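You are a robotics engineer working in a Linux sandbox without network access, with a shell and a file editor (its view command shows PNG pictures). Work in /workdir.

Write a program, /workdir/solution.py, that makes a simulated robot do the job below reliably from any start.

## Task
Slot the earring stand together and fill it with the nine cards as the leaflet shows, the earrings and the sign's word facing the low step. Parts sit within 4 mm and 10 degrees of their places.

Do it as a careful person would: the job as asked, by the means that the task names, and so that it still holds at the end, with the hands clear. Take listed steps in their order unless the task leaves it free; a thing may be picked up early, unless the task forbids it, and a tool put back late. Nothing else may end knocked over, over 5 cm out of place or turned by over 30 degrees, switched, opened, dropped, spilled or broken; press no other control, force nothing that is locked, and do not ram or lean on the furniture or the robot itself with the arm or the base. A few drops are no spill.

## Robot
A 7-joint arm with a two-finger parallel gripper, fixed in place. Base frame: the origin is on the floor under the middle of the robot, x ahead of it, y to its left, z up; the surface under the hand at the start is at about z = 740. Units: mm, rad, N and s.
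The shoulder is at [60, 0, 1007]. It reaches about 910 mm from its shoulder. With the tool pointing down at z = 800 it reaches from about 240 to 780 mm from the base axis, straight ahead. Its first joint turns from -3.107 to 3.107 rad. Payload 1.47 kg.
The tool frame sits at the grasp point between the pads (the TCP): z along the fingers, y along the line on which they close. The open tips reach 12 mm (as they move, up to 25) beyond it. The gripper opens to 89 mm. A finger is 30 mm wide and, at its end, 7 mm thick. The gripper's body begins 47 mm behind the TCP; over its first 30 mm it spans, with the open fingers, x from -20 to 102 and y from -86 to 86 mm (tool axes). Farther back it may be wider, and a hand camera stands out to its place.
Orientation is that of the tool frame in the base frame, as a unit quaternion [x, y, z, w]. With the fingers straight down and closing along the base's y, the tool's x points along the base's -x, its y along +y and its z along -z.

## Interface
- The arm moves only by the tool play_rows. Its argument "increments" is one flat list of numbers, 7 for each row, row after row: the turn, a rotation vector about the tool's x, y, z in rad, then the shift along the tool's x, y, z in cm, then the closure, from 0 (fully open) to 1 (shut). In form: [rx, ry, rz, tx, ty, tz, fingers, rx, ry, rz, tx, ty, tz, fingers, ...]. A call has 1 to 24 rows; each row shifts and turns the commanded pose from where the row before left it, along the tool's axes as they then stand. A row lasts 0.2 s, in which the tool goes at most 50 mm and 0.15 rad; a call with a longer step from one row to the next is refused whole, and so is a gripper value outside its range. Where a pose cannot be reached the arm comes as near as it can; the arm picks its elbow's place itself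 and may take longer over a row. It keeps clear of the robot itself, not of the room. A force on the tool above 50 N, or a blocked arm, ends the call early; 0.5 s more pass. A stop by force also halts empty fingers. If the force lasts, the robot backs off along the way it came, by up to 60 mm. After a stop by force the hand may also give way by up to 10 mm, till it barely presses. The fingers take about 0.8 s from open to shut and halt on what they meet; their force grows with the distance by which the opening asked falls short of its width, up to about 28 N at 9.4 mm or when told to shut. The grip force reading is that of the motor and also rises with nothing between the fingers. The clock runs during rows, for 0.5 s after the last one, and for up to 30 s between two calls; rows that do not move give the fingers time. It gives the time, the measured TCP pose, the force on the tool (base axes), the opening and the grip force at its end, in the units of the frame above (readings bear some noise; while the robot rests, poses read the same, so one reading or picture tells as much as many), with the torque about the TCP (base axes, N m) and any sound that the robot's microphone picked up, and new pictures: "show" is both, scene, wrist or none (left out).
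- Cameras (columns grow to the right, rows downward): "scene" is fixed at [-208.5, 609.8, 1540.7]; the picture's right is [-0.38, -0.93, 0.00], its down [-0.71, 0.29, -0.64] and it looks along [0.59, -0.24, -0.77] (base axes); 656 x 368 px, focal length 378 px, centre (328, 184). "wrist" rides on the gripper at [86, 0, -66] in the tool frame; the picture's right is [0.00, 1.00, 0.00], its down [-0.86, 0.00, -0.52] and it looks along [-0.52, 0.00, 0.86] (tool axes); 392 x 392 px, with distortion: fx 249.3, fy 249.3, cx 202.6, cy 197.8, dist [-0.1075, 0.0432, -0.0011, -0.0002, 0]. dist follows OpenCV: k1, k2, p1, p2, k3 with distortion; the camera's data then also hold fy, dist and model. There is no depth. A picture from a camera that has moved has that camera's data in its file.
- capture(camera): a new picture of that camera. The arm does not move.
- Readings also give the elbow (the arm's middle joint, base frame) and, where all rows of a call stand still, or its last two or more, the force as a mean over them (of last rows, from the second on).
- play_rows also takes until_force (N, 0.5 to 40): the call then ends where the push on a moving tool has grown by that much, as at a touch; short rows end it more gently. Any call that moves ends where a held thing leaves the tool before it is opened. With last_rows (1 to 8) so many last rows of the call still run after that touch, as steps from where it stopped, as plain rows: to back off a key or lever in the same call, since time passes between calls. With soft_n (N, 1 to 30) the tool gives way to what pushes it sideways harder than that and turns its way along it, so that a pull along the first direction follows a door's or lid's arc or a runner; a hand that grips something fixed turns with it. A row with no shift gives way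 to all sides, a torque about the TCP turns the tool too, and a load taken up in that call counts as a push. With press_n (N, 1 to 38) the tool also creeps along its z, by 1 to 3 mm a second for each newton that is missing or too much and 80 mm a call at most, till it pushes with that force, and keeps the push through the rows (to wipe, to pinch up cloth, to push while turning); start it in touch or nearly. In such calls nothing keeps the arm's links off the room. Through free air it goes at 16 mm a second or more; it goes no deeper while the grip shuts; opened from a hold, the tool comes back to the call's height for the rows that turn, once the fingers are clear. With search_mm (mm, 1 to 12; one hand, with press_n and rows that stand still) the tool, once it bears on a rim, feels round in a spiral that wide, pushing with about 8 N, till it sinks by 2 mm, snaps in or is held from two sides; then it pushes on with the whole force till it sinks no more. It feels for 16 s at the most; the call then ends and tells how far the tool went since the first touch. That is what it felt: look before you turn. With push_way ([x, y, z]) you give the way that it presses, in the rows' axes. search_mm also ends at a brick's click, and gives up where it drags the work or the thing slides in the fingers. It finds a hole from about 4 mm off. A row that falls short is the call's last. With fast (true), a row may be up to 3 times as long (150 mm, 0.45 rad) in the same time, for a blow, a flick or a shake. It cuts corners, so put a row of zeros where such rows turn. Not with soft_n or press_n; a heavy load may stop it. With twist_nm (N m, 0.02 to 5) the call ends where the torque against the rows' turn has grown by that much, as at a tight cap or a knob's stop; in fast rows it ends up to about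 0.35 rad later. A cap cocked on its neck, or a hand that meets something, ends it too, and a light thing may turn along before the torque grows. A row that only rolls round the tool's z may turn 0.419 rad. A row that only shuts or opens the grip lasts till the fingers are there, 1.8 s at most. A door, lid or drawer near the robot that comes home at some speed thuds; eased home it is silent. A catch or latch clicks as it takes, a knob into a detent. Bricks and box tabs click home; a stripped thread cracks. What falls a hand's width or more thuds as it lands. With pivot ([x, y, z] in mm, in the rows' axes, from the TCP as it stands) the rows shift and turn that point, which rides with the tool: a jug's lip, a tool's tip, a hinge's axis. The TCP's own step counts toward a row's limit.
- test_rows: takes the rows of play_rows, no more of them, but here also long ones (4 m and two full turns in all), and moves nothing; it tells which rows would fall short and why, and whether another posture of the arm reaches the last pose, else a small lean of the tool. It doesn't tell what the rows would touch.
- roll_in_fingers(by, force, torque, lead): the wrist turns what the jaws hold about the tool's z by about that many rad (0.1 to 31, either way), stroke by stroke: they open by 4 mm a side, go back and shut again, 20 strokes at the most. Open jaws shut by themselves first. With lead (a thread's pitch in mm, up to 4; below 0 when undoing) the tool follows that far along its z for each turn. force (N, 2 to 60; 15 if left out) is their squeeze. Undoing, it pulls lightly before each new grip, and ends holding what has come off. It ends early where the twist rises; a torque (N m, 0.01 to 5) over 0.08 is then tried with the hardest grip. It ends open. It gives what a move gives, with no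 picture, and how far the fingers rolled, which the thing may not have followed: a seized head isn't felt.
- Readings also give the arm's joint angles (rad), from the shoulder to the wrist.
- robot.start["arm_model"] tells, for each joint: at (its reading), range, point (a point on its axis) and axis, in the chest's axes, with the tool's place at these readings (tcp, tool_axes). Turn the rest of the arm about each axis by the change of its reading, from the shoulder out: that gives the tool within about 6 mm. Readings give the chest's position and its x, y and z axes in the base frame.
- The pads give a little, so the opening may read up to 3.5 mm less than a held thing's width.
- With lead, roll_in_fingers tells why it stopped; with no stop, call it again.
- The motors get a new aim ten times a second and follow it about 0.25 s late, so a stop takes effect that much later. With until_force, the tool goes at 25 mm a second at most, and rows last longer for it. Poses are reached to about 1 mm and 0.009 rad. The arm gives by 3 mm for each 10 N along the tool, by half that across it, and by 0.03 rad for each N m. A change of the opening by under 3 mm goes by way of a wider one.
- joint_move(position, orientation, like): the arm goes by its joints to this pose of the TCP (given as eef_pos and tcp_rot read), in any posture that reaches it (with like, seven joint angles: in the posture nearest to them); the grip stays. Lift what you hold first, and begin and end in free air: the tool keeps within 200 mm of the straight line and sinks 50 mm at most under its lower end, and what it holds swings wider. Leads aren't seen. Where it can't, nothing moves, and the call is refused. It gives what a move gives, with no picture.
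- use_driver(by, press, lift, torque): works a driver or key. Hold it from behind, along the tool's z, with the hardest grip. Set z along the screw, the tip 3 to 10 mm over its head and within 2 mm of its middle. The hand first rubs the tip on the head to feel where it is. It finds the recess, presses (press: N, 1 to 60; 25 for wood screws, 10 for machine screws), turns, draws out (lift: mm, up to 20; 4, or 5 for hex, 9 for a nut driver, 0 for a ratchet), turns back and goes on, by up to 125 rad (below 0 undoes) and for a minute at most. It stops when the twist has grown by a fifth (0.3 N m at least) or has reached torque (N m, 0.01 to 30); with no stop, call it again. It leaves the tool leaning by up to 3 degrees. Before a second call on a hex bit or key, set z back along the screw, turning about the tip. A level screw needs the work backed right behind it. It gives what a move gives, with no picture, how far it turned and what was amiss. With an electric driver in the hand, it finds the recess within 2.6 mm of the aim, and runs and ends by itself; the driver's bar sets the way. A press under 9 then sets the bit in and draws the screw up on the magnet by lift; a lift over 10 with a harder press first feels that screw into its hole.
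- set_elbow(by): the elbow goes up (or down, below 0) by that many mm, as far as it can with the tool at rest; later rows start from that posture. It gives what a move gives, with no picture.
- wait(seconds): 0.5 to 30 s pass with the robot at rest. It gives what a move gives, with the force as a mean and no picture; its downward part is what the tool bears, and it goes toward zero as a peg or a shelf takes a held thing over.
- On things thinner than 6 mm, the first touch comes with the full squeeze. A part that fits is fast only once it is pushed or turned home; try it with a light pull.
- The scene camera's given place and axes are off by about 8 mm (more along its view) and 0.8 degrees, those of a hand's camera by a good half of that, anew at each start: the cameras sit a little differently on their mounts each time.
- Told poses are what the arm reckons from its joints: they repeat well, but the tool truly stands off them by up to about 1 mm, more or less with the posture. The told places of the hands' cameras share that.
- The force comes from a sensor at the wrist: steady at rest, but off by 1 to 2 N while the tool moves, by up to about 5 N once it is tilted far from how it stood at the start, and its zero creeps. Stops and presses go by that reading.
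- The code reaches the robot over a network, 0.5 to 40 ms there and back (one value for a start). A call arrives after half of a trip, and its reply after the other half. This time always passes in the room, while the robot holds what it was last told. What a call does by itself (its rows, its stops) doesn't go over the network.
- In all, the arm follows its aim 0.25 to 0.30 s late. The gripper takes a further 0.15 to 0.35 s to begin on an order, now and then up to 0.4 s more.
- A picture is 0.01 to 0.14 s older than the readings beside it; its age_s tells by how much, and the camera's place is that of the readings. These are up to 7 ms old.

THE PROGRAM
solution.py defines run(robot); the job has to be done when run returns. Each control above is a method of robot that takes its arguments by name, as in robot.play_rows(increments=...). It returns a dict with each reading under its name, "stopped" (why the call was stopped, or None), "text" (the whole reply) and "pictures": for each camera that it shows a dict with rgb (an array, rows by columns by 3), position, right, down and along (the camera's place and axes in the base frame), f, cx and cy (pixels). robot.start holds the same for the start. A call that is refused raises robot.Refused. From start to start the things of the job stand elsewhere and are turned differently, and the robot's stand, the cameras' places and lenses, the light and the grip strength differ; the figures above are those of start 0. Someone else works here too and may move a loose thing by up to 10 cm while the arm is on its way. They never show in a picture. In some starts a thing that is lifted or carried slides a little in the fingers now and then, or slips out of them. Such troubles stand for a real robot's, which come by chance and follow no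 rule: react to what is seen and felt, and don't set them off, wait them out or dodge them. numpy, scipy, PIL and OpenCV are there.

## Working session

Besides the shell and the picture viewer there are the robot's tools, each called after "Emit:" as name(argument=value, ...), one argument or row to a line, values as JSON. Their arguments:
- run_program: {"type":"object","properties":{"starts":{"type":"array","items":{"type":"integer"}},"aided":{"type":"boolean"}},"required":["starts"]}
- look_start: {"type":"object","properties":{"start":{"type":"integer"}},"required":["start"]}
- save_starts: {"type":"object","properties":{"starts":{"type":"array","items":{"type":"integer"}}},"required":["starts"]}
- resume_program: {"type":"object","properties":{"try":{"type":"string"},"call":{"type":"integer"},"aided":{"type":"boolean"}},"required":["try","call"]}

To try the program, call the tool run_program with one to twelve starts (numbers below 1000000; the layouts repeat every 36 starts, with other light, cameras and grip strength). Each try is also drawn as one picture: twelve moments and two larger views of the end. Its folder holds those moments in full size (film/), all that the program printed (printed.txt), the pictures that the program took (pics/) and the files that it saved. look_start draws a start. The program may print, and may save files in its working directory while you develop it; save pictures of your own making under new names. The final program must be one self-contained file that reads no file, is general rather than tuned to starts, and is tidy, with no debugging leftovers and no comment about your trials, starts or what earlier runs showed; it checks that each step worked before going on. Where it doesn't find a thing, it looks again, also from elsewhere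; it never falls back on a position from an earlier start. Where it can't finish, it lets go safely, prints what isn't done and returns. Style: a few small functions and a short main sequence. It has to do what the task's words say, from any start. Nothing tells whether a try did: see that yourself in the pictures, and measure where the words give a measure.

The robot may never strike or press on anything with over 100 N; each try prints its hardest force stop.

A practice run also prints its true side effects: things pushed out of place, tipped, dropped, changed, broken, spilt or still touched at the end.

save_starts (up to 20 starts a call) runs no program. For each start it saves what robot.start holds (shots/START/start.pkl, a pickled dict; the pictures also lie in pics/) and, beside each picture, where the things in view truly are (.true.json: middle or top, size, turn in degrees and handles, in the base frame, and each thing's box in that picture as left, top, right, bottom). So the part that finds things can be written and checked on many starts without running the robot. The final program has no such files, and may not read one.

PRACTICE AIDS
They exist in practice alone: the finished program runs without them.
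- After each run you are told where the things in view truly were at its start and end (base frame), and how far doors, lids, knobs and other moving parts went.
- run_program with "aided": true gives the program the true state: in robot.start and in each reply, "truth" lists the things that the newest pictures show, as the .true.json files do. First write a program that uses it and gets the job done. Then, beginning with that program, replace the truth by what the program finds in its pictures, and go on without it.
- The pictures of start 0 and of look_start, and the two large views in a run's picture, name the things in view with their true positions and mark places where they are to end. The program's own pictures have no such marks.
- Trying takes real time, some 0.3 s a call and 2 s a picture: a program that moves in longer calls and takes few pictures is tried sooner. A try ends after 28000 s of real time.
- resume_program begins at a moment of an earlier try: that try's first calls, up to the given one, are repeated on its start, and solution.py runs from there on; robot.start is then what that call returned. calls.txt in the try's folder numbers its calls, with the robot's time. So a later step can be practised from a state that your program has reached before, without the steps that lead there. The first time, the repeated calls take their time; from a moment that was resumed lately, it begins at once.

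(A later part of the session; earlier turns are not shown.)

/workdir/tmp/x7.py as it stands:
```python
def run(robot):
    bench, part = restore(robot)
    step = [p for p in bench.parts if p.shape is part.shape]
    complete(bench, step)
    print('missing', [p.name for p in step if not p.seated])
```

View /workdir/runs/049_start188/film.png

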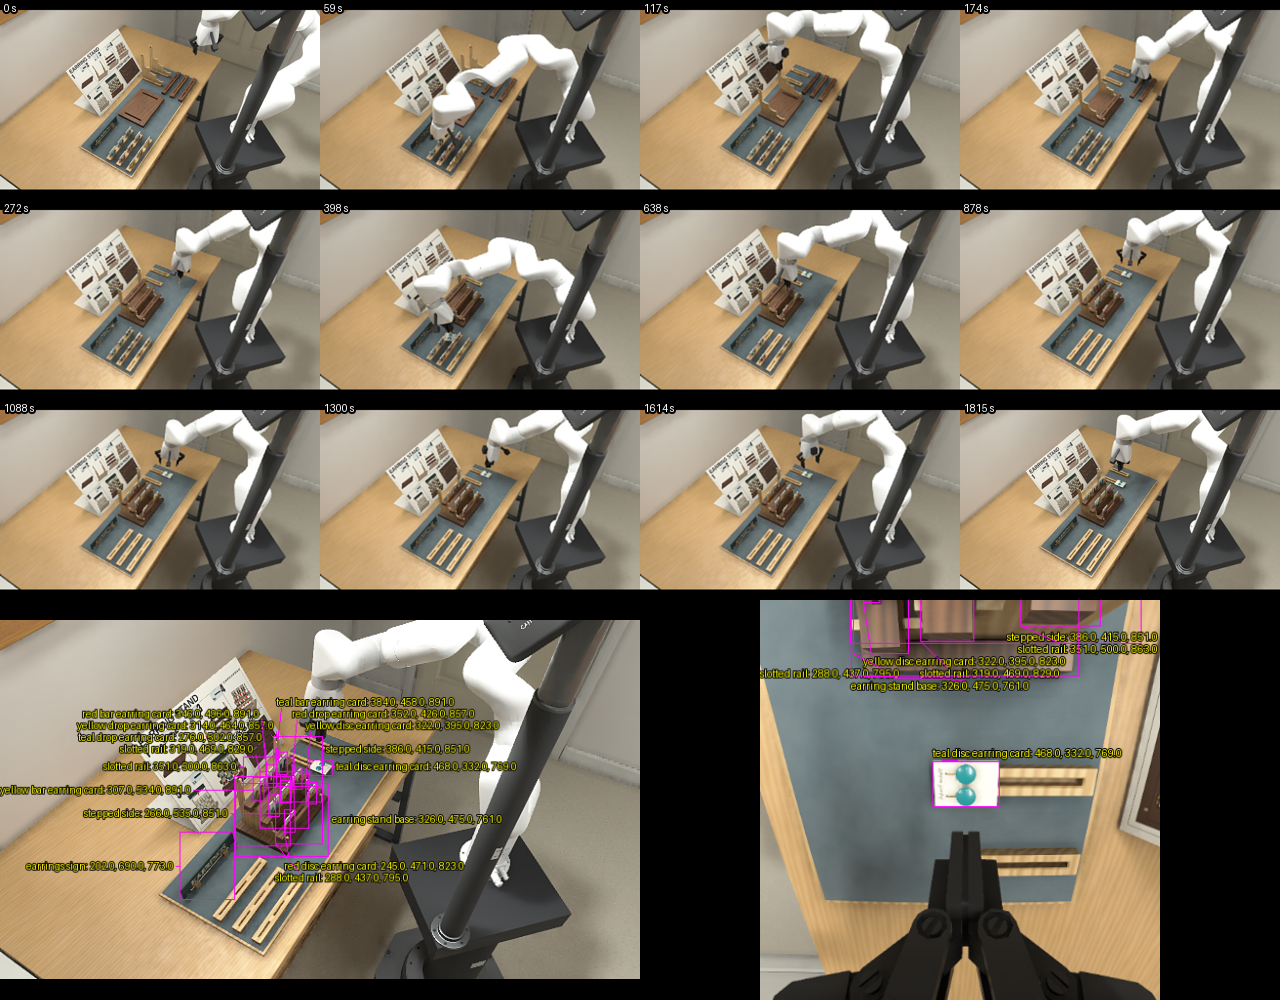

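```bash
cd /workdir && wc -l src/*.py && cat src/g_hand.py
```

```text
  256 src/a_geom.py
  202 src/b_vision.py
  194 src/c_search.py
  131 src/d_arm.py
  127 src/e_bench.py
  286 src/f_survey.py
  630 src/g_hand.py
 1826 total
# ---------------------------------------------------------------- choosing a grip

@dataclass
class Grip:
    """A way to hold a part. Its poses are the tool's in the part's frame.

    The fingers come from above to at, feel on till they press, shut, and go through lifts. The part
    then hangs as taken says; held is the same, or the deeper grip that it needs before it is seated.
    """
    cost: float
    above: np.ndarray
    at: np.ndarray
    lifts: list
    taken: np.ndarray
    held: np.ndarray
    thickness: float
    opening: float
    release: float
    retreat: np.ndarray
    press: float = 0.0
    slanting: bool = False


def grips(spots, top, low, thickness, gaps, leans=(0,), hinge=0.0, face=np.eye(4), extra=0.0,
          pitches=np.arange(-5, 6) * 0.15):
    """Grips from above at spots along x, with the fingers from the height top down to low."""
    for x, side, pitch, lean, gap in itertools.product(spots, (0, np.pi), pitches, leans, gaps):
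        corner = 16 * abs(np.sin(pitch))
        tool = pose((x, 0, low + corner), (0, 0, side)) @ DOWN @ turned(y=pitch) @ pose((0, 0, -fingertip(thickness)))
        leaning = pose((0, 0, hinge), (lean, 0, 0)) @ pose((0, 0, -hinge)) @ tool
        cost = extra + abs(x - spots[0]) / 60 + abs(pitch - 0.04) + 4 * abs(lean) + 0.3 * gaps.index(gap)
        if top - low - corner > 4:
            yield Grip(cost, face @ raised(leaning, top - low + 15), face @ leaning, [], face @ tool, face @ tool,
                       thickness, thickness + 2 * gap, thickness + 2 * gap, face[:3, 2] * 1.3 * (top - low + 15))


def rail_grips(T):
    along, leans, turns = (0, 18, -18, 36, -36, 54, -54, 78, -78, 100, -100), (0, 0.2, -0.2), upper_face(T)
    face = turned(x=turns * np.pi / 2)
    top, thickness = (12, 18) if turns % 2 else (9, 24)
    shallow = grips(along, top, top - 5.5, thickness, [4, 2], face=face, extra=0.4)
    if turns == 0:
        low = min(-6 + 14 * abs(T[2, 1]), 0)
        return [*grips(along, top, low, thickness, [6, 3.5, 1.8], leans, low), *shallow]
    return [*grips(along, top, top - 9, thickness, [4, 2], leans, top - 9, face), *shallow]


def edge_pinches(grip, edge, width, length):
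    """The grip for a part that lies: slanting fingers pinch its jutting edge and raise it till it lines up.

    The frame edge lies at the middle of that edge's underside, with z away from the part and y upward.
    """
    held, tip = inv(edge) @ grip.held, fingertip(grip.thickness)
    depth = -apply(held, [(-16, 0, tip), (16, 0, tip)])[:, 2].min()
    slopes, scoops = (0, 0.2, 0.4, 0.55, 0.7, 0.85, 1), [(3.3, 1.2, 4), (5.5, 1.2, 4)]
    for deepest, slope, press in [*itertools.product((9, 6.5, 5.3, 4), slopes, [0]), *scoops]:
        shallow = raised(held, depth - deepest)
        x, _, z = apply(inv(shallow), np.outer(np.linspace(-0.35, 0.35, 15), (width, 0, 0))).T
        bite = np.minimum(tip - z, 16 - abs(x)).max()
        if bite < min(3.5, 0.8 * deepest):
            continue
        skewed = grip.thickness / np.cos(slope) + deepest * np.tan(slope)
        tool = turned(x=-slope) @ pose((0, (skewed - grip.thickness) / 2, 0)) @ shallow
        lifts = [edge @ pose((0, length * np.sin(angle), length * (np.cos(angle) - 1))) @ tool
                 for angle in np.linspace(0, slope, 10)]
        risk = 1 if press else 3 * slope ** 2 / bite + (9 - bite) / 20 + 0.4 * (slope > 0.9)
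        yield replace(grip, cost=grip.cost + 0.3 + risk, opening=skewed + (4 if press else 6.5), press=press,
                      above=lifts[0] @ pose((0, 0, -deepest - 20)), at=lifts[0] @ pose((0, 0, -5.3 if press else 0)),
                      lifts=lifts, taken=edge @ shallow)


PINCHES = {SIDE: ([62], 35.5, 10), CARD: ([0], 16, 8), SIGN: ([0, 18, -18, 36, -36], 25, 10)}


def pinches(shape, T, turns=None):
    """Grips on the faces of a flat part: those that can seat it, or any at the edge so many quarter turns on."""
    face, half = turned(y=(turns or 0) * np.pi / 2), shape.plate[0, 3]
    x, _, z = apply(inv(face), shape.corners).T
    top, ends, lean = z.max(), x[z > z.max() - 1], (T @ face)[2, 1]
    spots, depth, gap = PINCHES[shape]
    spots = spots if turns is None else ends.mean() + np.array([0, 8, -8, 16, -16][:1 + int(np.ptp(ends) / 10)])
    leans = (0, 0.07, -0.07, 0.14, -0.14) if shape is SIGN else (0,)
    yield from grips(spots, top, top - depth, 2 * half, [gap, 3], leans, z.min() + 6, face)
    if abs(lean) > 0.3 and shape is not SIDE:
        edge = face @ pose((ends.mean(), 0, top), (0, 0, np.pi * (lean < 0))) @ pose((0, -half, 0))
        for grip in grips(spots, top, top - depth, 2 * half, [3], face=face):
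            yield from edge_pinches(grip, edge, np.ptp(ends), np.ptp(z))


EARRING_SPANS = {"disc": (36, 16), "drop": (33, 22), "bar": (28, 26)}


def earring_grips(card):
    """Grips on the earrings of a card that lies face up. The fingers never open as wide as the card."""
    width, length = EARRING_SPANS[card.name.split()[1]]
    face = pose((0, 0, 38 - length / 2), (np.pi / 2, 0, 0))
    return [*grips([0], 16, 1, length, [7, 4], face=face),
            *grips([0], 16, 1, width, [20.3 - width / 2], face=face @ turned(z=np.pi / 2), extra=width / 40)]


def flat_grips(part):
    """Grips from above on a flat part that lies."""
    shape, T = part.shape, part.pose
    face = turned(x=-np.sign(T[2, 1]) * np.pi / 2)
    if shape is CARD:
        return earring_grips(part) if T[2, 1] < 0 else []
    if shape is SIGN:
        lean = np.clip(np.arcsin(-(T @ face)[2, 1]), -0.4, 0.4)
        return list(grips((0, 25, -25, 50, -50, 75, -75, 96, -96), 14, -1.5 - 21 * abs(lean), 42, [8, 4], [lean],
                          face=pose((0, 0, 21)) @ face, extra=-3 * abs(lean)))
    return [*grips([0], 14, -2, 72.5, [7], face=pose((-8, 0, 24.7)) @ face),
            *grips([0], 14, -2, 18, [8], face=pose((64.7, 0, 116)) @ face @ turned(z=np.pi / 2), extra=0.2),
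            *grips([0], 14, -2, 27, [8, 4], face=pose((-69, 0, 13.5)) @ face, extra=0.8)]


def post_grips(T):
    """Slanting grips across the post of a side that lies, with which it can be turned upright."""
    face = pose((64.7, 0, 122), (0, 0, -np.sign(T[2, 1]) * np.pi / 2)) @ turned(y=-np.pi / 2)
    options = [grips((0, 12, -12), 6, low, 18, [8], face=face, extra=0.2 + low / 15, pitches=(0.9, 1.05))
               for low in (-15, -11)]
    return [replace(grip, slanting=True) for grip in itertools.chain(*options) if grip.held[2, 2] < 0]


EASY, HOVER, NO_PLAN = 1.5, 22.0, (7.0, None, None)
GIVE = 0.5  # The arm yields outward as it pushes down.
AFT = 1.0  # A side is aimed toward its post: a touch at the tongue's other end would swing it in the fingers.
PROBES = [(0, 0), (0, 0), (1.6, 0), (-1.6, 0), (0, 0), (3.3, 0), (-3.3, 0), (0, 0), (0, 2), (0, -2), (6, 0), (-6, 0)]
REGRIPS = {SIDE: (4, 10), RAIL: (), CARD: (1, 4, 7, 10), SIGN: (1, 4, 7, 10)}
DEPTH = {SIDE: 11.5, RAIL: 11, CARD: 9, SIGN: 24}
PLAY = {SIDE: (1.5, 1, 0.5, 0.012, 0.003, 0.008), RAIL: (3, 3, 1, 0.005, 0.005, 0.02),
        CARD: (0.7, 1, 0.5, 0.045, 0.004, 0.01), SIGN: (0.1, 1, 0.3, 0.02, 0.003, 0.008)}


def target(part):
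    """Where the part is to sit, by the parts that bear it."""
    left, right = (apply(s.pose @ inv(s.place) @ part.place, (x, 0, 0))
                   for s, x in ((part.supports[0], -SIDE_X), (part.supports[-1], SIDE_X)))
    return pose((left + right) / 2, (0, 0, np.arctan2(*(right - left)[1::-1])))


def strain(bench, tools, width, obstacles):
    """What it costs to have the hand at these poses, for want of reach or room."""
    spare = min(bench.arm.spare_reach(tool) for tool in tools)
    if spare < 4:
        return np.inf
    body = np.concatenate([solids(tool, BODY) for tool in tools])
    gap = min(bench.room(tools, width, obstacles, enough=3), clearance(body, obstacles, 8) - 5)
    return 0.02 * max(25 - spare, 0) + max(2.5 - gap, 0) if gap > -1.2 else np.inf


def strain_of_leaving(bench, grip, goal, obstacles):
    return strain(bench, [goal @ grip.held, raised(goal @ grip.held, 30)], grip.release, obstacles)


def times_missed(bench, tool):
    """How often a grip has failed with the tool at about this pose."""
    return sum(np.all(abs(twist(inv(miss) @ tool)) < [12] * 3 + [0.35] * 3) for miss in bench.misses)


def plan(bench, options, start, goals, obstacles):
    """The cheapest of these grips and goals with room and reach at both ends, as (cost, grip, goal)."""
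    best = NO_PLAN
    for grip in sorted(options, key=lambda g: g.cost):
        if grip.cost > best[0]:
            break
        taking = strain(bench, [start @ T for T in (grip.above, grip.at, *grip.lifts[-1:])], grip.opening, obstacles)
        taking += 2 * max(np.arccos(-(start @ grip.at)[2, 2] * 0.999) - 0.7, 0)
        taking += 0.4 * times_missed(bench, start @ grip.at)
        for goal in goals * int(grip.cost + taking < best[0]):
            leaving = strain_of_leaving(bench, grip, goal, obstacles)
            first, last = (bench.arm.heading(tool)[1] for tool in (start @ grip.at, goal @ grip.held))
            cost = grip.cost + max(taking, leaving) + 0.02 * abs(first - 0.3) + 0.04 * abs(last - first)
            best = min(best, (cost, grip, goal), key=lambda option: option[0])
    return best


def plan_seating(bench, part, start):
    """How to bring the part from the pose start to its seat."""
    if part.shape is RAIL:
        options = rail_grips(start) if upper_face(start) == 0 else []
    else:
        options = [grip for grip in pinches(part.shape, start) if part.shape is CARD or not grip.lifts]
    if part.shape is SIDE and abs(start[2, 1]) > 0.5:
        options += post_grips(start)
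    return plan(bench, options, start, both_ways(part, target(part)), bench.obstacles(part))


def ease(bench, rail, obstacles):
    """The cost of the best grip on a rail where it lies."""
    return plan(bench, rail_grips(rail.pose), rail.pose, [rail.pose], obstacles)[0]


def both_ways(part, goal):
    return [goal, goal @ turned(z=np.pi)] if part.shape is RAIL else [goal]


# ---------------------------------------------------------------- picking up and seating

def lose(part, why):
    part.forget()
    raise Trouble(why)


def close_on(bench, part, grip, path):
    """Shut the fingers at the first of these poses, go through the others, and lift the part clear."""
    arm = bench.arm
    note("shut", arm.width, arm.force)
    if grip.lifts:  # A slanting pinch creeps off the edge unless the lift follows at once.
        arm.closure = 1.0
        arm.play([raised(path[1], 0.3), raised(path[1], 0.8), *path[2:]], until_force=15)
    else:
        arm.grip(0)
    note("gripped", part.name, arm.width, arm.force, arm.reply["gripper_force"], round(grip.cost, 2), len(path))
    off_centre = untwist(twist(inv(arm.pose) @ path[-1]) * (1, 0, 1, 0, 1, 0) * (len(path) == 1))
    bench.held, bench.grip, bench.hold, bench.origin = part, grip, off_centre @ inv(grip.taken), arm.pose
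    earrings = part.shape is CARD and unit(grip.retreat)[2] < 0.9
    if not 0.5 * grip.thickness < arm.width < 1.2 * grip.thickness + (7 if earrings else 1.3):
        let_go(bench, part.pose)
        lose(part, "the fingers missed it")
    out = unit((arm.aim @ bench.hold)[:3, :3] @ grip.retreat)
    if not arm.move(pose(20 * out) @ arm.aim if out[2] > 0.9 else raised(arm.aim, 20), 4, until_force=15):
        raise Trouble("it did not come free")


def see_face(bench, part):
    """Measure where an upright flat part stands, which a look along its edge doesn't tell."""
    front = near_face(bench, part.pose)
    for toward in (0.7 * front + (0, 0, 1), -0.5 * front + (0, 0, 1)):
        view = bench.look_at(apply(part.pose, part.shape.middle), toward, 230)
        if bench.refit(part, [view], (8, 1.5, 0.4, 0.015, 0.002, 0.015)):
            return
    lose(part, "it has been moved")


def pick(bench, part, grip):
    arm = bench.arm
    arm.grip(grip.opening)
    bench.misses.append(part.pose @ grip.at)
    bench.travel(arm.within_reach(part.pose @ grip.above))
    view = arm.look()
    seen = bench.refit(part, [view], PLAY[part.shape])
    if part.shape is RAIL and not (seen and walnut_share(bench, part.pose, [view], bench.others(part)) > 0.7):
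        lose(part, "it has been moved")
    above, path = arm.within_reach(part.pose @ grip.above), [part.pose @ T for T in (grip.at, *grip.lifts)]
    arm.move(above)
    if not arm.move(path[0], 4, until_force=5) and np.linalg.norm((arm.pose - path[0])[:3, 3]) > 3:
        arm.move(above)
        lose(part, "the fingers met something")
    if grip.press:
        arm.press(grip.press)
        path = [pose((arm.aim - path[1])[:3, 3]) @ T for T in path]
    close_on(bench, part, grip, path)
    bench.misses.pop()


def free_spots(bench, shape):
    """Level frames on the mat and on the base where there may be room to put a part down."""
    on_mat = [(245, -70)] if shape is SIDE else [(262, -100), (0, -135)]
    return [bench.board.pose @ pose((x, y, 0)) for x, y in on_mat] + [bench.base.pose @ pose((20, 0, 0))]


def footings(bench, part):
    """Poses at which a flat part can stand on its bottom edge, facing as it does in its place."""
    upright = raised(pose(-part.place[:3, 3]) @ part.place, -part.shape.corners[:, 2].min())
    return vacant([spot @ upright for spot in free_spots(bench, part.shape)], part.shape, bench.obstacles(part))


def square_up(bench):
    """Stand the held flat part on its bottom edge, so that it can be gripped afresh."""
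    arm, part, grip, obstacles = bench.arm, bench.held, bench.grip, bench.obstacles(bench.held)
    stands = footings(bench, part)
    if not stands:
        return
    stand = min(stands, key=lambda T: strain_of_leaving(bench, grip, T, obstacles))
    bench.travel(raised(stand @ inv(bench.hold), HOVER + 5))
    arm.move(raised(stand @ inv(bench.hold), -8), 3, until_force=2.5)
    note("squared", (arm.pose @ bench.hold - stand)[:3, 3].round(1))
    if part.shape is CARD:
        arm.grip(grip.thickness + 5)
        arm.move(stand @ grip.held, 3, until_force=3)
        close_on(bench, part, replace(grip, taken=grip.held, lifts=[]), [stand @ grip.held])
    else:
        let_go(bench, stand)
        see_face(bench, part)
        take(bench, part)


def see_hold(bench, view):
    """Measure how far a held rail or side has slid or swung. Cards and the sign show too little."""
    part = bench.held
    if part.shape is RAIL:
        shape, sigma = RAIL, (1.2, 0.4, 1.5, 0.003, 0.008, 0.003)
    elif bench.grip.slanting:
        shape, sigma = SIDE, (0.5, 1.5, 2, 0.025, 0.008, 0.015)
    elif part.shape is SIDE:
        shape, sigma = SIDE_FOOT, (0.3, 0.2, 0.3, 0.001, 0.008, 0.001)
    else:
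        return
    pads = pose(apply(inv(bench.hold), (0, 0, 15)))
    options = [view], bench.others(part), sigma, pads[:3, 3]
    firm, firm_score = fit(shape, part.pose, *options)
< truncated lines 310-311 >
...or k in range(-5, 6) for sag in ((0, 5) if part.shape is RAIL else (0,))]
    slid, slid_score = best_fit(shape, swings, *options)
    note("hold", part.name, round(firm_score, 2), round(slid_score, 2), (twist(inv(part.pose) @ (slid if slid_score > firm_score + 0.1 else firm)) * K).round(1))
    bench.hold = inv(bench.arm.pose) @ (slid if slid_score > firm_score + 0.1 else firm)


def line_up(bench, part):
    """Hold the part over its place and measure both. Gives the tool's pose that seats it."""
    for _ in range(4):
        above = raised(target(part) @ inv(bench.hold), DEPTH[part.shape] + HOVER)
        if np.linalg.norm((above - bench.arm.aim)[:2, 3]) > 15:
            bench.travel(above)
        else:
            bench.arm.move(above, 5)
        view = bench.arm.look()
        see_hold(bench, view)
        if not see_stand(bench, [view], [levelled(bench.base.pose)], NUDGED):
            find_stand(bench)
            continue
        for support in part.supports:
            bench.refit(support, [view], (0.4, 0.4, 0.3, 0.005, 0.002, 0.003))
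        home = target(part) @ inv(bench.hold)
        if np.linalg.norm((home - above)[:2, 3]) < 8:
            return home
    raise Trouble("it could not be lined up")


def push_home(arm, home):
    """Go down gently, giving way to the slot's bevel, until the part bears. Gives how far short it stays."""
    unloaded, short, start = arm.force, np.inf, arm.aim
    for force in (4, 4, 5, 5, 6, 6):
        arm.play([start] + arm.line(start, raised(home, -2.5), 1.5) + [raised(home, -2.5)], until_force=force)
        before, short = short, arm.pose[2, 3] - home[2, 3]
        aside = (arm.force - unloaded) * (1, 1, 0)
        note("   push", round(short, 1), (home[:3, :3].T @ aside).round(1))
        if short < 2 or short > before - 0.5 and np.linalg.norm(aside) < 0.35:
            break
        home = pose(0.7 * aside / max(np.linalg.norm(aside), 0.5)) @ home
        start = raised(home, short + 0.5)
    return short


def let_go(bench, rest):
    """Open the fingers and draw them off the part, which is then expected at the pose rest."""
    arm, part, grip = bench.arm, bench.held, bench.grip
    back = (arm.aim @ bench.hold)[:3, :3] @ grip.retreat
    arm.grip(grip.release)
    bench.held, part.pose = None, rest
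    arm.move(arm.within_reach(pose(back) @ arm.aim), 8)


def insert(bench, part):
    """Feel the part into its slot. After a miss it may have slid in the fingers, so it is gripped afresh."""
    arm = bench.arm
    for count, offset in enumerate(PROBES):
        if bench.grip.lifts or count in REGRIPS[part.shape] and not bench.grip.slanting:
            square_up(bench)
        home = line_up(bench, part)
        aside = target(part)[:3, :2] @ np.add(offset, (AFT * (part.shape is SIDE), 0))
        home = pose(aside + GIVE * unit((arm.shoulder - home[:3, 3]) * (1, 1, 0))) @ home
        above = raised(home, DEPTH[part.shape] + HOVER)
        arm.move(raised(above, 5 - HOVER), 4, until_force=4)
        short = push_home(arm, home)
        note("inserted", part.name, offset, round(short, 1), arm.force)
        if arm.width < 0.5 * bench.grip.thickness:
            raise Trouble("it slipped out")
        if short < 4:
            return let_go(bench, target(part))
        arm.move(raised(arm.aim, above[2, 3] - arm.aim[2, 3]), 4)
    raise Trouble("it did not go in")


def misfit(part, T):
    """How far a part at T is from sitting in its place, at its ends."""
    tilt = abs(T[2, 0]) + (T[2, 2] < 0.97)
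    return np.linalg.norm((T - target(part))[:3, 3]) + part.shape.corners[:, 0].max() * tilt


def looks_seated(bench, part, view):
    leans = (0.16, 0.08, 0, -0.14) if part.shape is CARD else (0,)
    T, score = best_fit(part.shape, [target(part) @ turned(x=lean) for lean in leans], [view],
                        bench.others(part), (0.7, 0.7, 1.5, 0.02, 0.012, 0.006))
    note("check", part.name, round(score, 2), (twist(inv(target(part)) @ T) * K).round(1))
    return score > SEEN and misfit(part, T) < 3.5


def check_seats(bench, parts):
    """See from the front, and if need be from its left and right, which of these parts sit in their places."""
    middle = np.mean([apply(target(part), part.shape.middle) for part in parts], 0)
    aside = -np.sign(parts[0].place[0, 3]) if parts[0].shape is SIDE else 0
    for part in parts:
        part.pose = target(part) @ turned(x=0.16 * (part.shape is CARD))
    for toward in ((0.6 * aside, -0.5, 1), (-0.4, -0.3, 1), (0.4, -0.6, 1)):
        view = bench.look_at(middle, bench.base.pose[:3, :3] @ toward, 230)
        if not see_stand(bench, [view], [levelled(bench.base.pose)], NUDGED):
            find_stand(bench)
        for part in parts:
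            part.seated = looks_seated(bench, part, view)
        parts = [part for part in parts if not part.seated]
        if not parts:
            return True
    for part in parts:
        part.forget()
    return False


# ---------------------------------------------------------------- laying an awkward part anew

def rail_moves(bench, rail):
    """Grips and goals that stand a rail upright on a free spot, or tip it toward that."""
    turns = upper_face(rail.pose)
    roll = (0, -0.62, -2.0, 0.62)[turns]
    lowest = 12 * abs(np.sin(roll)) + 9 * abs(np.cos(roll))
    spots = [(x, y) for x in (245, 0, 130) for y in (-125, -70, -150, -100, -45)]
    for drop, (x, y) in itertools.product((0.5, 6, 12, 20) if turns else (0.5,), spots):
        goals = [T @ turned(x=roll) for T in both_ways(rail, bench.board.pose @ pose((x, y, lowest + drop)))]
        if clearance(solids(goals[0], RAIL.boxes), bench.others(rail, bench.board)) > 22:
            yield rail_grips(rail.pose), goals


def vacant(poses, shape, obstacles, gaps=(50, 25, 6)):
    """The poses that leave the widest of these gaps round the shape."""
    for gap in gaps:
        roomy = [T for T in poses if clearance(solids(raised(T, gap), shape.boxes), obstacles, gap) > gap - 1]
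        if roomy:
            break
    return roomy


def round_spots(bench, shape, attitude):
    """Poses of the shape in that attitude on the free spots, at all headings."""
    corners = apply(attitude, shape.corners)
    foot = np.r_[(corners.min(0) + corners.max(0))[:2] / 2, corners[:, 2].min()]
    return [spot @ turned(z=k * np.pi / 4) @ pose(-foot) @ attitude
            for spot in free_spots(bench, shape) for k in range(8)]


def on_ledges(bench, part):
    """Poses at which a flat part lies with its top out over a ledge: the base or the sides' holders."""
    shape, board = part.shape, bench.board.pose
    if shape is SIDE:
        ledges = [bench.base.pose @ turned(z=turn) @ pose((0, -out, 0))
                  for turn, out in ((0, 160), (0.8, 180), (1.57, 190), (-0.8, 180))]
    elif shape is SIGN:
        ledges = [board @ pose((245, y, 14)) for y in (0, 50)]
    else:
        ledges = [board @ pose((x, y - 78, 14)) for x, y in SIDE_HOLDERS]
    lying = (pose((0, 0, shape.plate[0, 3]), (np.pi / 2, 0, 0)) @ turned(z=np.pi * (part.pose[2, 1] < 0))
             @ pose((0, 0, -shape.corners[:, 2].max())))
    elsewhere = [ledge @ lying for ledge in ledges if np.linalg.norm(ledge @ lying - part.pose) > 12]
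    return vacant(elsewhere, shape, bench.obstacles(part), [4])


def dearer(options, extra):
    return [replace(grip, cost=grip.cost + extra) for grip in options]


def plate_moves(bench, part):
    """Grips and goals for a fallen flat part: stand it up, lay it over a ledge, or else flat and face up."""
    shape, obstacles = part.shape, bench.obstacles(part)
    ledges = on_ledges(bench, part) if part.face_seen and abs(part.pose[2, 1]) > 0.5 else []
    if shape is SIDE:
        ledges = [T for T in ledges if plan_seating(bench, part, T)[0] < 2]
    if shape is SIGN and part.pose[2, 2] < 0.95:
        yield pinches(shape, part.pose), footings(bench, part)
    yield dearer(flat_grips(part), 1), ledges
    flat = vacant(round_spots(bench, shape, turned(x=-np.pi / 2)), shape, obstacles)
    lean, risk = {SIDE: (0.45, 2.4), CARD: (0.75, 1.2), SIGN: (0.95, 1.2)}[shape]
    for turns in (0, 2, 1, 3, 0.5, 1.5, 2.5, 3.5):
        face = turned(y=turns * np.pi / 2)
        hinge = face @ pose((0, 0, apply(inv(face), shape.corners)[:, 2].min()))
        tipped = hinge @ turned(x=lean) @ inv(hinge)
        yield dearer(pinches(shape, part.pose, turns), risk), [T @ tipped for T in flat]


def plan_move(bench, part):
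    """How to lay a part down so that it is easier to take, as (cost, grip, goal)."""
    best = NO_PLAN
    for options, goals in (rail_moves if part.shape is RAIL else plate_moves)(bench, part):
        best = min(best, plan(bench, options, part.pose, goals, bench.obstacles(part)), key=lambda option: option[0])
        if best[0] < (0.9 if part.shape is RAIL else EASY):
            break
    return best


def move(bench, part, grip, goal):
    """Lay a part down at the goal and see how it has come to lie."""
    note("move", part.name, round(grip.cost, 2), grip.thickness, len(grip.lifts), (twist(inv(bench.board.pose) @ goal) * K).round())
    pick(bench, part, grip)
    bench.travel(raised(goal @ inv(bench.hold), 15))
    bench.arm.move(raised(goal @ inv(bench.hold), -5 if grip.lifts else -1.5), 2, until_force=2.5)
    let_go(bench, raised(goal, bench.board.pose[2, 3] + 10 - goal[2, 3]) if part.shape is RAIL else goal)
    part.last_seen = goal
    inspect(bench, part, apply(goal, part.shape.middle))


def free_rails(bench):
    """Move the rails that the sides would shut in."""
    for rail in bench.rails:
        now = bench.obstacles(rail, *bench.sides)
        later = np.concatenate([now] + [solids(target(side), SIDE.boxes) for side in bench.sides])
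        if ease(bench, rail, later) > max(ease(bench, rail, now) + 0.3, 0.8):
            _, grip, goal = plan_move(bench, rail)
            if grip:
                move(bench, rail, grip, goal)


def choose_rail(bench, rail):
    """Of the loose rails, take the handiest one for this seat."""
    loose = [other for other in bench.rails if other.pose is not None and not other.seated]
    handiest = min(loose, key=lambda other: upper_face(other.pose) % 2 + ease(bench, other, bench.obstacles(other)))
    rail.pose, handiest.pose = handiest.pose, rail.pose
    if rail.last_seen is not None or rail.pose[2, 2] < 1 - 1e-9:
        rail.last_seen = rail.pose
        inspect_rail(bench, rail)


def choose_side(bench):
    """Keep the nearer slot for a side that has fallen: the slanting hand may not reach the other."""
    near, far = sorted(bench.sides, key=lambda side: bench.arm.stretch(target(side)))
    if not near.seated and far.pose[2, 2] < 0.8 < near.pose[2, 2]:
        near.pose, far.pose = far.pose, near.pose
        near.last_seen, far.last_seen = far.last_seen, near.last_seen


def make_ready(bench, part):
    """Lay the part anew until it can be brought to its seat. Gives the grip and the goal for that."""
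    least, possible, _ = plan_seating(bench, part, target(part))
    for moves in range(4 if possible else 0):
        if part.pose is None:
            raise Trouble("it was not seen")
        cost, grip, goal = plan_seating(bench, part, part.pose) if part.face_seen else NO_PLAN
        cost = cost - least - 0.6 * moves if grip else np.inf
        move_cost, move_grip, move_goal = plan_move(bench, part) if cost > EASY - 0.3 else NO_PLAN
        waits = clearance(solids(part.pose, part.shape.boxes), solids_of(bench.rails), 20) == 20
        if not (grip or move_grip) or waits and min(cost, move_cost - EASY) > bench.daring:
            break
        if cost < move_cost + 0.2:
            return grip, goal
        move(bench, part, move_grip, move_goal)
    raise Stuck("there is no room to grip it")


def take(bench, part):
    """Pick the part up in a grip that can seat it. A rail may go in either way round."""
    grip, goal = make_ready(bench, part)
    pick(bench, part, grip)
    flip = inv(target(part)) @ goal
    bench.grip, bench.hold = replace(grip, held=flip @ grip.held), bench.hold @ flip


# ---------------------------------------------------------------- the job

def recover(bench):
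    """Leave the hand empty and clear: put back what it still holds."""
    arm, part = bench.arm, bench.held
    if part and arm.width > 1:
        arm.play(bench.route(raised(bench.origin, HOVER), 20))
        arm.move(bench.origin, 3, until_force=4)
        arm.grip(arm.width + 10)
    if part:
        part.pose, bench.held = arm.pose @ bench.hold, None
        part.forget()
    arm.move(arm.within_reach(raised(arm.aim, 45)), 10)


def put_in(bench, part):
    if part.pose is not None and part.last_seen is not None and part.shape is not RAIL:
        inspect(bench, part, apply(part.pose, part.shape.middle))
    for needed in bench.sides + bench.rails if part.shape is SIDE else [part]:
        if needed.pose is None:
            find_again(bench, needed)
    if part.shape is SIDE:
        choose_side(bench)
        free_rails(bench)
    if misfit(part, part.pose) > 3:
        carry_in(bench, part)
    if not check_seats(bench, [part]):
        raise Trouble("it does not sit in its place")


def carry_in(bench, part):
    if part.shape is RAIL:
        choose_rail(bench, part)
    loose = solids_of([other for other in bench.parts[2:] if other is not part and not other.seated])
    if min(clearance(solids(raised(target(part), z), part.shape.boxes), loose) for z in (0, HOVER)) < 0:
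        raise Stuck("something lies in its place")
    if part.shape is SIGN and part.last_seen is None:
        see_face(bench, part)
    take(bench, part)
    insert(bench, part)


def place(bench, part):
    """Put a part in, with further tries if that goes wrong."""
    for _ in range(3):
        try:
            return put_in(bench, part)
        except Trouble as trouble:
            print(f"{part.name}: {trouble}")
            recover(bench)
            if isinstance(trouble, Stuck):
                return


def complete(bench, step):
    """Do one of the leaflet's steps. A part that is hard to get at waits till the others have made room."""
    for daring, part in itertools.product((1.2, 2.2, 3.5, 7), step):
        bench.daring = daring
        if not part.seated and all(support.seated for support in part.supports):
            place(bench, part)
    if not all(part.seated for part in step):
        raise Trouble("The work can't go on.")


def run(robot):
    bench = Bench(robot)
    try:
        survey(bench)
        for step in (bench.sides, *([rail] for rail in bench.rails), bench.cards, [bench.sign]):
            complete(bench, step)
        if not check_seats(bench, bench.parts[:1:-1]):
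            complete(bench, bench.parts[2:])
    except Trouble as trouble:
        print(trouble)
    recover(bench)
    missing = [part.name for part in bench.parts[2:] if not part.seated]
    print("Not done: " + ", ".join(missing) if missing else "The stand is complete.")
```

```bash
cd /workdir && head -c 700 runs/049_start188/calls.txt; echo; wc runs/049_start188/calls.txt; ls runs/049_start188/pics | wc -l; ls runs/049_start188/pics | tail -4; cat tmp/show.py; cat tmp/resume2.py; cat tmp/dbg.py
```

```text
1 2.5 s play_rows
2 7.2 s play_rows
3 7.2 s capture
4 10.6 s play_rows
5 10.6 s capture
6 14.7 s play_rows
7 14.7 s capture
8 19.1 s play_rows
9 19.1 s capture
10 24.2 s play_rows
11 24.2 s capture
12 27.4 s play_rows
13 27.4 s capture
14 30.7 s play_rows
15 30.7 s capture
16 34.3 s play_rows
17 39.6 s play_rows
18 39.6 s capture
19 41.8 s play_rows
20 41.8 s capture
21 43.9 s play_rows
22 43.9 s capture
23 58.9 s play_rows
24 64.2 s play_rows
25 67.0 s play_rows
26 67.0 s capture
27 68.0 s play_rows
28 71.3 s play_rows
29 73.2 s play_rows
30 75.1 s play_rows
31 79.5 s play_rows
32 79.5 s capture
33 81.7 s play_rows
34 85.2 s play_rows
35 87.4 s play_rows
36 89.9 s play_rows
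37 95.2 s play_r
  680  2720 14800 runs/049_start188/calls.txt
296
735_wrist.json
735_wrist.png
738_wrist.json
738_wrist.png
# usage: show.py scale ncols run:call[:n] ...
exec(open('/workdir/tmp/common.py').read())
sc=float(sys.argv[1]); nc=int(sys.argv[2]); ims=[]; d=None
for a in sys.argv[3:]:
    p=a.split(':')
    if p[0]: d=glob.glob(f'/workdir/runs/{p[0].replace("s","_start")}')[0]
    L,F=run_data(d); i=int(p[1])
    fs=[f for f in F if any(c==i for c,_ in f['views']) and f['who']!='find_mount']
    if len(p)>2: fs=[f for f in fs if f['shape'] in p[2].split(',')]
    P=dict(fs[-1]['views'])[i] if fs else None
    v=view_at(L,i,P); im=draw(v,[],sc,flip=False)
    best={}
    for f in fs:
        key=(f['shape'],tuple((f['T'][:3,3]/40).round()))
        if key not in best or f['score']>best[key]['score']: best[key]=f
    for f in best.values():
        col={'STAND':(0,255,0)}.get(f['shape'],(0,0,255) if f['score']>.5 else (255,0,255))
        for u in Trace(v,f['sh'],f['T'],f['blocks'],2).uv: cv2.circle(im,tuple(np.rint(((u+.5)*sc-.5)*16).astype(int)),12,col,-1,cv2.LINE_AA,4)
    cv2.putText(im,a,(5,20),0,.7,(0,0,255),2); ims.append(im)
sheet(ims,nc,'/workdir/tmp/v.png')
# usage: resume2.py DIR n [script] -> solution that goes on from the first put_in state at or after call n
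import sys,glob,pickle,base64
def load(path):
    out=[]
    with open(path,'rb') as f:
        while True:
            try: out.append(pickle.load(f))
            except EOFError: return out
d='runs/'+sys.argv[1]; st=[s for s in load(d+'/states.pkl') if s['n']>=int(sys.argv[2]) and s['at']=='put_in'][0]
src=''.join(open(x).read() for x in sorted(glob.glob('src/*.py')))
src+=f'''
import pickle as _pk, base64 as _b64
def restore(robot):
    st = _pk.loads(_b64.b64decode({base64.b64encode(pickle.dumps(st))!r}))
    robot.start = dict(robot.start); robot.start.setdefault('arm_model', {pickle.load(open(d+'/log.pkl','rb'))[2]['arm_model']!r})
    b = Bench(robot); b.arm.mount, b.mat, b.arm.closure = st['mount'], st['mat'], st['closure']
    for p, v in zip(b.parts, st['parts']): p.pose, p.seated, p.last_seen, p.face_seen = v
    return b, [p for p in b.parts if p.name == st['name']][0]
'''+open(sys.argv[3] if len(sys.argv)>3 else 'tmp/x7.py').read()+open('tmp/dbg.py').read()
open('solution.py','w').write(src); print(sys.argv[1],st['n'],st['name'])


import pickle as _pickle
K = np.array([1, 1, 1, 57.3, 57.3, 57.3])
_notes = None
def note(*a):
    print(_rec.n, *a, file=_notes, flush=True)
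class _Rec:
    def __init__(s, r):
        s._r = r; s.start = r.start; s.Refused = r.Refused; s._f = open('log.pkl', 'wb'); _pickle.dump(('start', {}, r.start), s._f); s.n = 0
        s.fits = open('fits.pkl', 'wb')
    def __getattr__(s, name):
        def call(**kw):
            try:
                out = getattr(s._r, name)(**kw)
            except s.Refused as e:
                note('   # REFUSED', name, e); s.n += 1; _pickle.dump((name, kw, {'refused': str(e)}), s._f); raise
            s.n += 1
            _pickle.dump((name, kw, out), s._f); s._f.flush(); s.last = out
            extra = [l for l in out['text'].split('\n') if l.split(':')[0] not in ('time','eef_pos','tcp_rot','force','moment','gripper_width','gripper_force','joint angles','elbow','chest position','chest axes',"joints allow a turn about the tool's z of",'taken','mean force')]
            extra = [l[:110] for l in extra if 'as much as was asked' not in l]
            if extra: note('   #', name, out.get('time'), extra)
            if name == 'capture' and out.get('truth') and _bench.held:
                p = _bench.held; T = _bench.arm.pose @ _bench.hold; c = apply(T, (p.shape.corners.min(0) + p.shape.corners.max(0)) / 2)
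                key = p.name if p.shape is CARD else p.name.split()[-1]
                x = min([x for x in out['truth'] if key in x['name']], key=lambda x: np.linalg.norm(x['centre'] - c), default=None)
                if x: note('  held truth', p.name, (T[:3, :3].T @ (x['centre'] - c)).round(1), x['tilt'], round(np.degrees(np.arccos(min(T[2, 2], 1))), 1))
            return out
        return call
_names = {id(SIDE_FOOT): 'SIDE', id(BASE): 'BASE', id(SIDE): 'SIDE', id(RAIL): 'RAIL', id(SIGN): 'SIGN', id(CARD): 'CARD', id(BOARD): 'BOARD'}
_fit = fit
def fit(shape, guess, views, blocks, sigma, pivot=(0, 0, 0), *a, **k):
    import sys
    T, score = _fit(shape, guess, views, blocks, sigma, pivot, *a, **k)
    f = sys._getframe(1); who = f.f_code.co_name
    while who in ('refit', '<listcomp>', '<genexpr>', 'best_fit'): f = f.f_back; who = f.f_code.co_name
    nm = _names.get(id(shape), 'STAND')
    _pickle.dump(dict(n=_rec.n, who=who, shape=nm, geom=(shape.edges, shape.boxes) if nm == 'STAND' else None, guess=guess, T=T, score=score, views=[(v.call, v.pose) for v in views], blocks=blocks.astype('f4'), sigma=sigma, pivot=pivot, mat=_bench.mat, board=_bench.board.pose), _rec.fits); _rec.fits.flush()
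    if who not in ('find_mount', 'fit_rail', 'name_cards', 'check_seat', 'survey', 'see_hold', 'spot', 'looks_seated'):
        note('  fit', who, nm, round(score, 2), (twist(inv(guess @ pose(pivot)) @ T @ pose(pivot)) * K).round(1))
    return T, score
_look = Arm.look
def _look2(self):
    v = _look(self); v.call = _rec.n; return v
Arm.look = _look2
_binit = Bench.__init__
def _binit2(self, robot):
    global _bench
    _binit(self, robot); _bench = self
Bench.__init__ = _binit2
_tinit = Trouble.__init__
Trouble.__init__ = lambda s, *a: (note('TROUBLE', *a), _tinit(s, *a))[1]
def _saving(fn):
    def wrapped(bench, part, *a):
        b = bench
        if not b.held: _pickle.dump(dict(n=_rec.n, name=part.name, at=fn.__name__, mount=b.arm.mount, scene=getattr(b, 'scene_mount', None), mat=b.mat, closure=b.arm.closure, parts=[(p.pose, p.seated, p.last_seen, p.face_seen) for p in b.parts]), _states); _states.flush()
        return fn(bench, part, *a)
    return wrapped
put_in, pick = _saving(put_in), _saving(pick)
_run = run
def run(robot):
    global _rec, _notes, _states
    _states = open('states.pkl', 'wb')
    np.set_printoptions(suppress=True, linewidth=200)
    _notes = open('notes.txt', 'w')
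    _rec = _Rec(robot)
    _run(_rec)
```

```bash
cd /workdir && cat > tmp/sheet2.py <<'EOF'
import sys,glob,cv2,numpy as np,os
d=sys.argv[1]; a,b=int(sys.argv[2]),int(sys.argv[3]); nc=int(sys.argv[4]); s=int(sys.argv[5])
fs=[f for f in sorted(glob.glob(f'runs/{d}/pics/*_wrist.png')) if a<=int(os.path.basename(f)[:3])<=b]
ims=[]
for f in fs:
    im=cv2.resize(cv2.imread(f),(s,s),interpolation=cv2.INTER_AREA); cv2.putText(im,os.path.basename(f)[:3],(3,16),0,.55,(0,0,255),2); ims.append(im)
while len(ims)%nc: ims.append(ims[0]*0)
cv2.imwrite('tmp/v.png',np.vstack([np.hstack(ims[i:i+nc]) for i in range(0,len(ims),nc)])); print(len(fs))
EOF
python tmp/sheet2.py 049_start188 330 740 10 180; cat runs/049_start188/pics/738_wrist.json | head -c 900; echo; sed -n '340,680p' runs/049_start188/calls.txt | awk '{printf "%s:%s%s ", $1, int($2), ($4=="capture"?"c":"")}' | head -c 4000
```

```text
86
{"position": [458.5, 200.3, 889.3], "right": [-0.7067, -0.7072, -0.0199], "down": [-0.6575, 0.646, 0.3878], "along": [-0.2614, 0.2871, -0.9216], "f": 249.3, "cx": 202.6, "cy": 197.8, "fy": 249.3, "dist": [-0.1075, 0.0432, -0.0011, -0.0002, 0], "model": "radial", "age_s": 0.034}
340:821 341:823 342:825 343:827 344:832 345:834 346:834c 347:836 348:839 349:841 350:843 351:845 352:849 353:849c 354:852 355:853 356:854 357:858 358:858c 359:863 360:863c 361:868 362:868c 363:872 364:872c 365:878 366:878 367:878c 368:884 369:888 370:888c 371:902 372:907 373:912 374:912c 375:913 376:914 377:917 378:921 379:923 380:925 381:926 382:929 383:934 384:934c 385:938 386:938c 387:943 388:943c 389:947 390:947c 391:952 392:953 393:953c 394:958 395:963 396:963c 397:976 398:980 399:980c 400:981 401:983 402:986 403:990 404:992 405:993 406:995 407:998 408:1003 409:1008 410:1008c 411:1012 412:1012c 413:1017 414:1017c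 415:1021 416:1021c 417:1026 418:1027 419:1027c 420:1032 421:1037 422:1037c 423:1050 424:1055 425:1060 426:1060c 427:1061 428:1063 429:1065 430:1067 431:1069 432:1072 433:1074 434:1076 435:1078 436:1083 437:1083c 438:1088 439:1089 440:1089c 441:1094 442:1099 443:1099c 444:1112 445:1118 446:1123 447:1123c 448:1124 449:1126 450:1129 451:1131 452:1133 453:1140 454:1141 455:1142 456:1143 457:1149 458:1152 459:1154 460:1156 461:1158 462:1160 463:1162 464:1167 465:1170 466:1170c 467:1175 468:1175c 469:1180 470:1180c 471:1184 472:1184c 473:1189 474:1190 475:1190c 476:1195 477:1200 478:1200c 479:1221 480:1225 481:1225c 482:1226 483:1228 484:1231 485:1234 486:1236 487:1238 488:1240 489:1242 490:1248 491:1252 492:1252c 493:1257 494:1257c 495:1262 496:1262c 497:1266 498:1266c 499:1271 500:1272 501:1272c 502:1277 503:1282 504:1282c 505:1300 506:1305 507:1310 508:1310c 509:1311 510:1313 511:1316 512:1318 513:1321 514:1326 515:1327 516:1328 517:1333 518:1336 519:1339 520:1341 521:1342 522:1345 523:1347 524:1351 525:1355 526:1355c 527:1359 528:1359c 529:1364 530:1364c 531:1368 532:1368c 533:1373 534:1374 535:1374c 536:1379 537:1384 538:1384c 539:1396 540:1401 541:1406 542:1406c 543:1407 544:1409 545:1412 546:1413 547:1415 548:1417 549:1419 550:1421 551:1426 552:1426c 553:1430 554:1430c 555:1435 556:1435c 557:1440 558:1440c 559:1445 560:1446 561:1446c 562:1451 563:1456 564:1456c 565:1476 566:1480 567:1480c 568:1481 569:1484 570:1486 571:1488 572:1489 573:1492 574:1494 575:1496 576:1498 577:1503 578:1503c 579:1508 580:1509 581:1509c 582:1514 583:1519 584:1519c 585:1532 586:1537 587:1542 588:1542c 589:1543 590:1545 591:1549 592:1551 593:1552 594:1558 595:1559 596:1560 597:1562 598:1567 599:1570 600:1573 601:1575 602:1577 603:1579 604:1581 605:1585 606:1589 607:1589c 608:1593 609:1593c 610:1598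 611:1598c 612:1602 613:1602c 614:1608 615:1608 616:1608c 617:1614 618:1618 619:1618c 620:1632 621:1636 622:1636c 623:1637 624:1639 625:1643 626:1645 627:1647 628:1648 629:1653 630:1657 631:1659 632:1662 633:1666 634:1666c 635:1670 636:1670c 637:1675 638:1675c 639:1679 640:1679c 641:1685 642:1686 643:1686c 644:1686 645:1688 646:1693 647:1698 648:1698c 649:1718 650:1724 651:1726 652:1726c 653:1727 654:1729 655:1733 656:1735 657:1739 658:1741 659:1742 660:1744 661:1747 662:1750 663:1750c 664:1755 665:1756 666:1756c 667:1761 668:1766 669:1766c 670:1791 671:1795 672:1795c 673:1796 674:1798 675:1800 676:1802 677:1808 678:1811 679:1812 680:1814 
```

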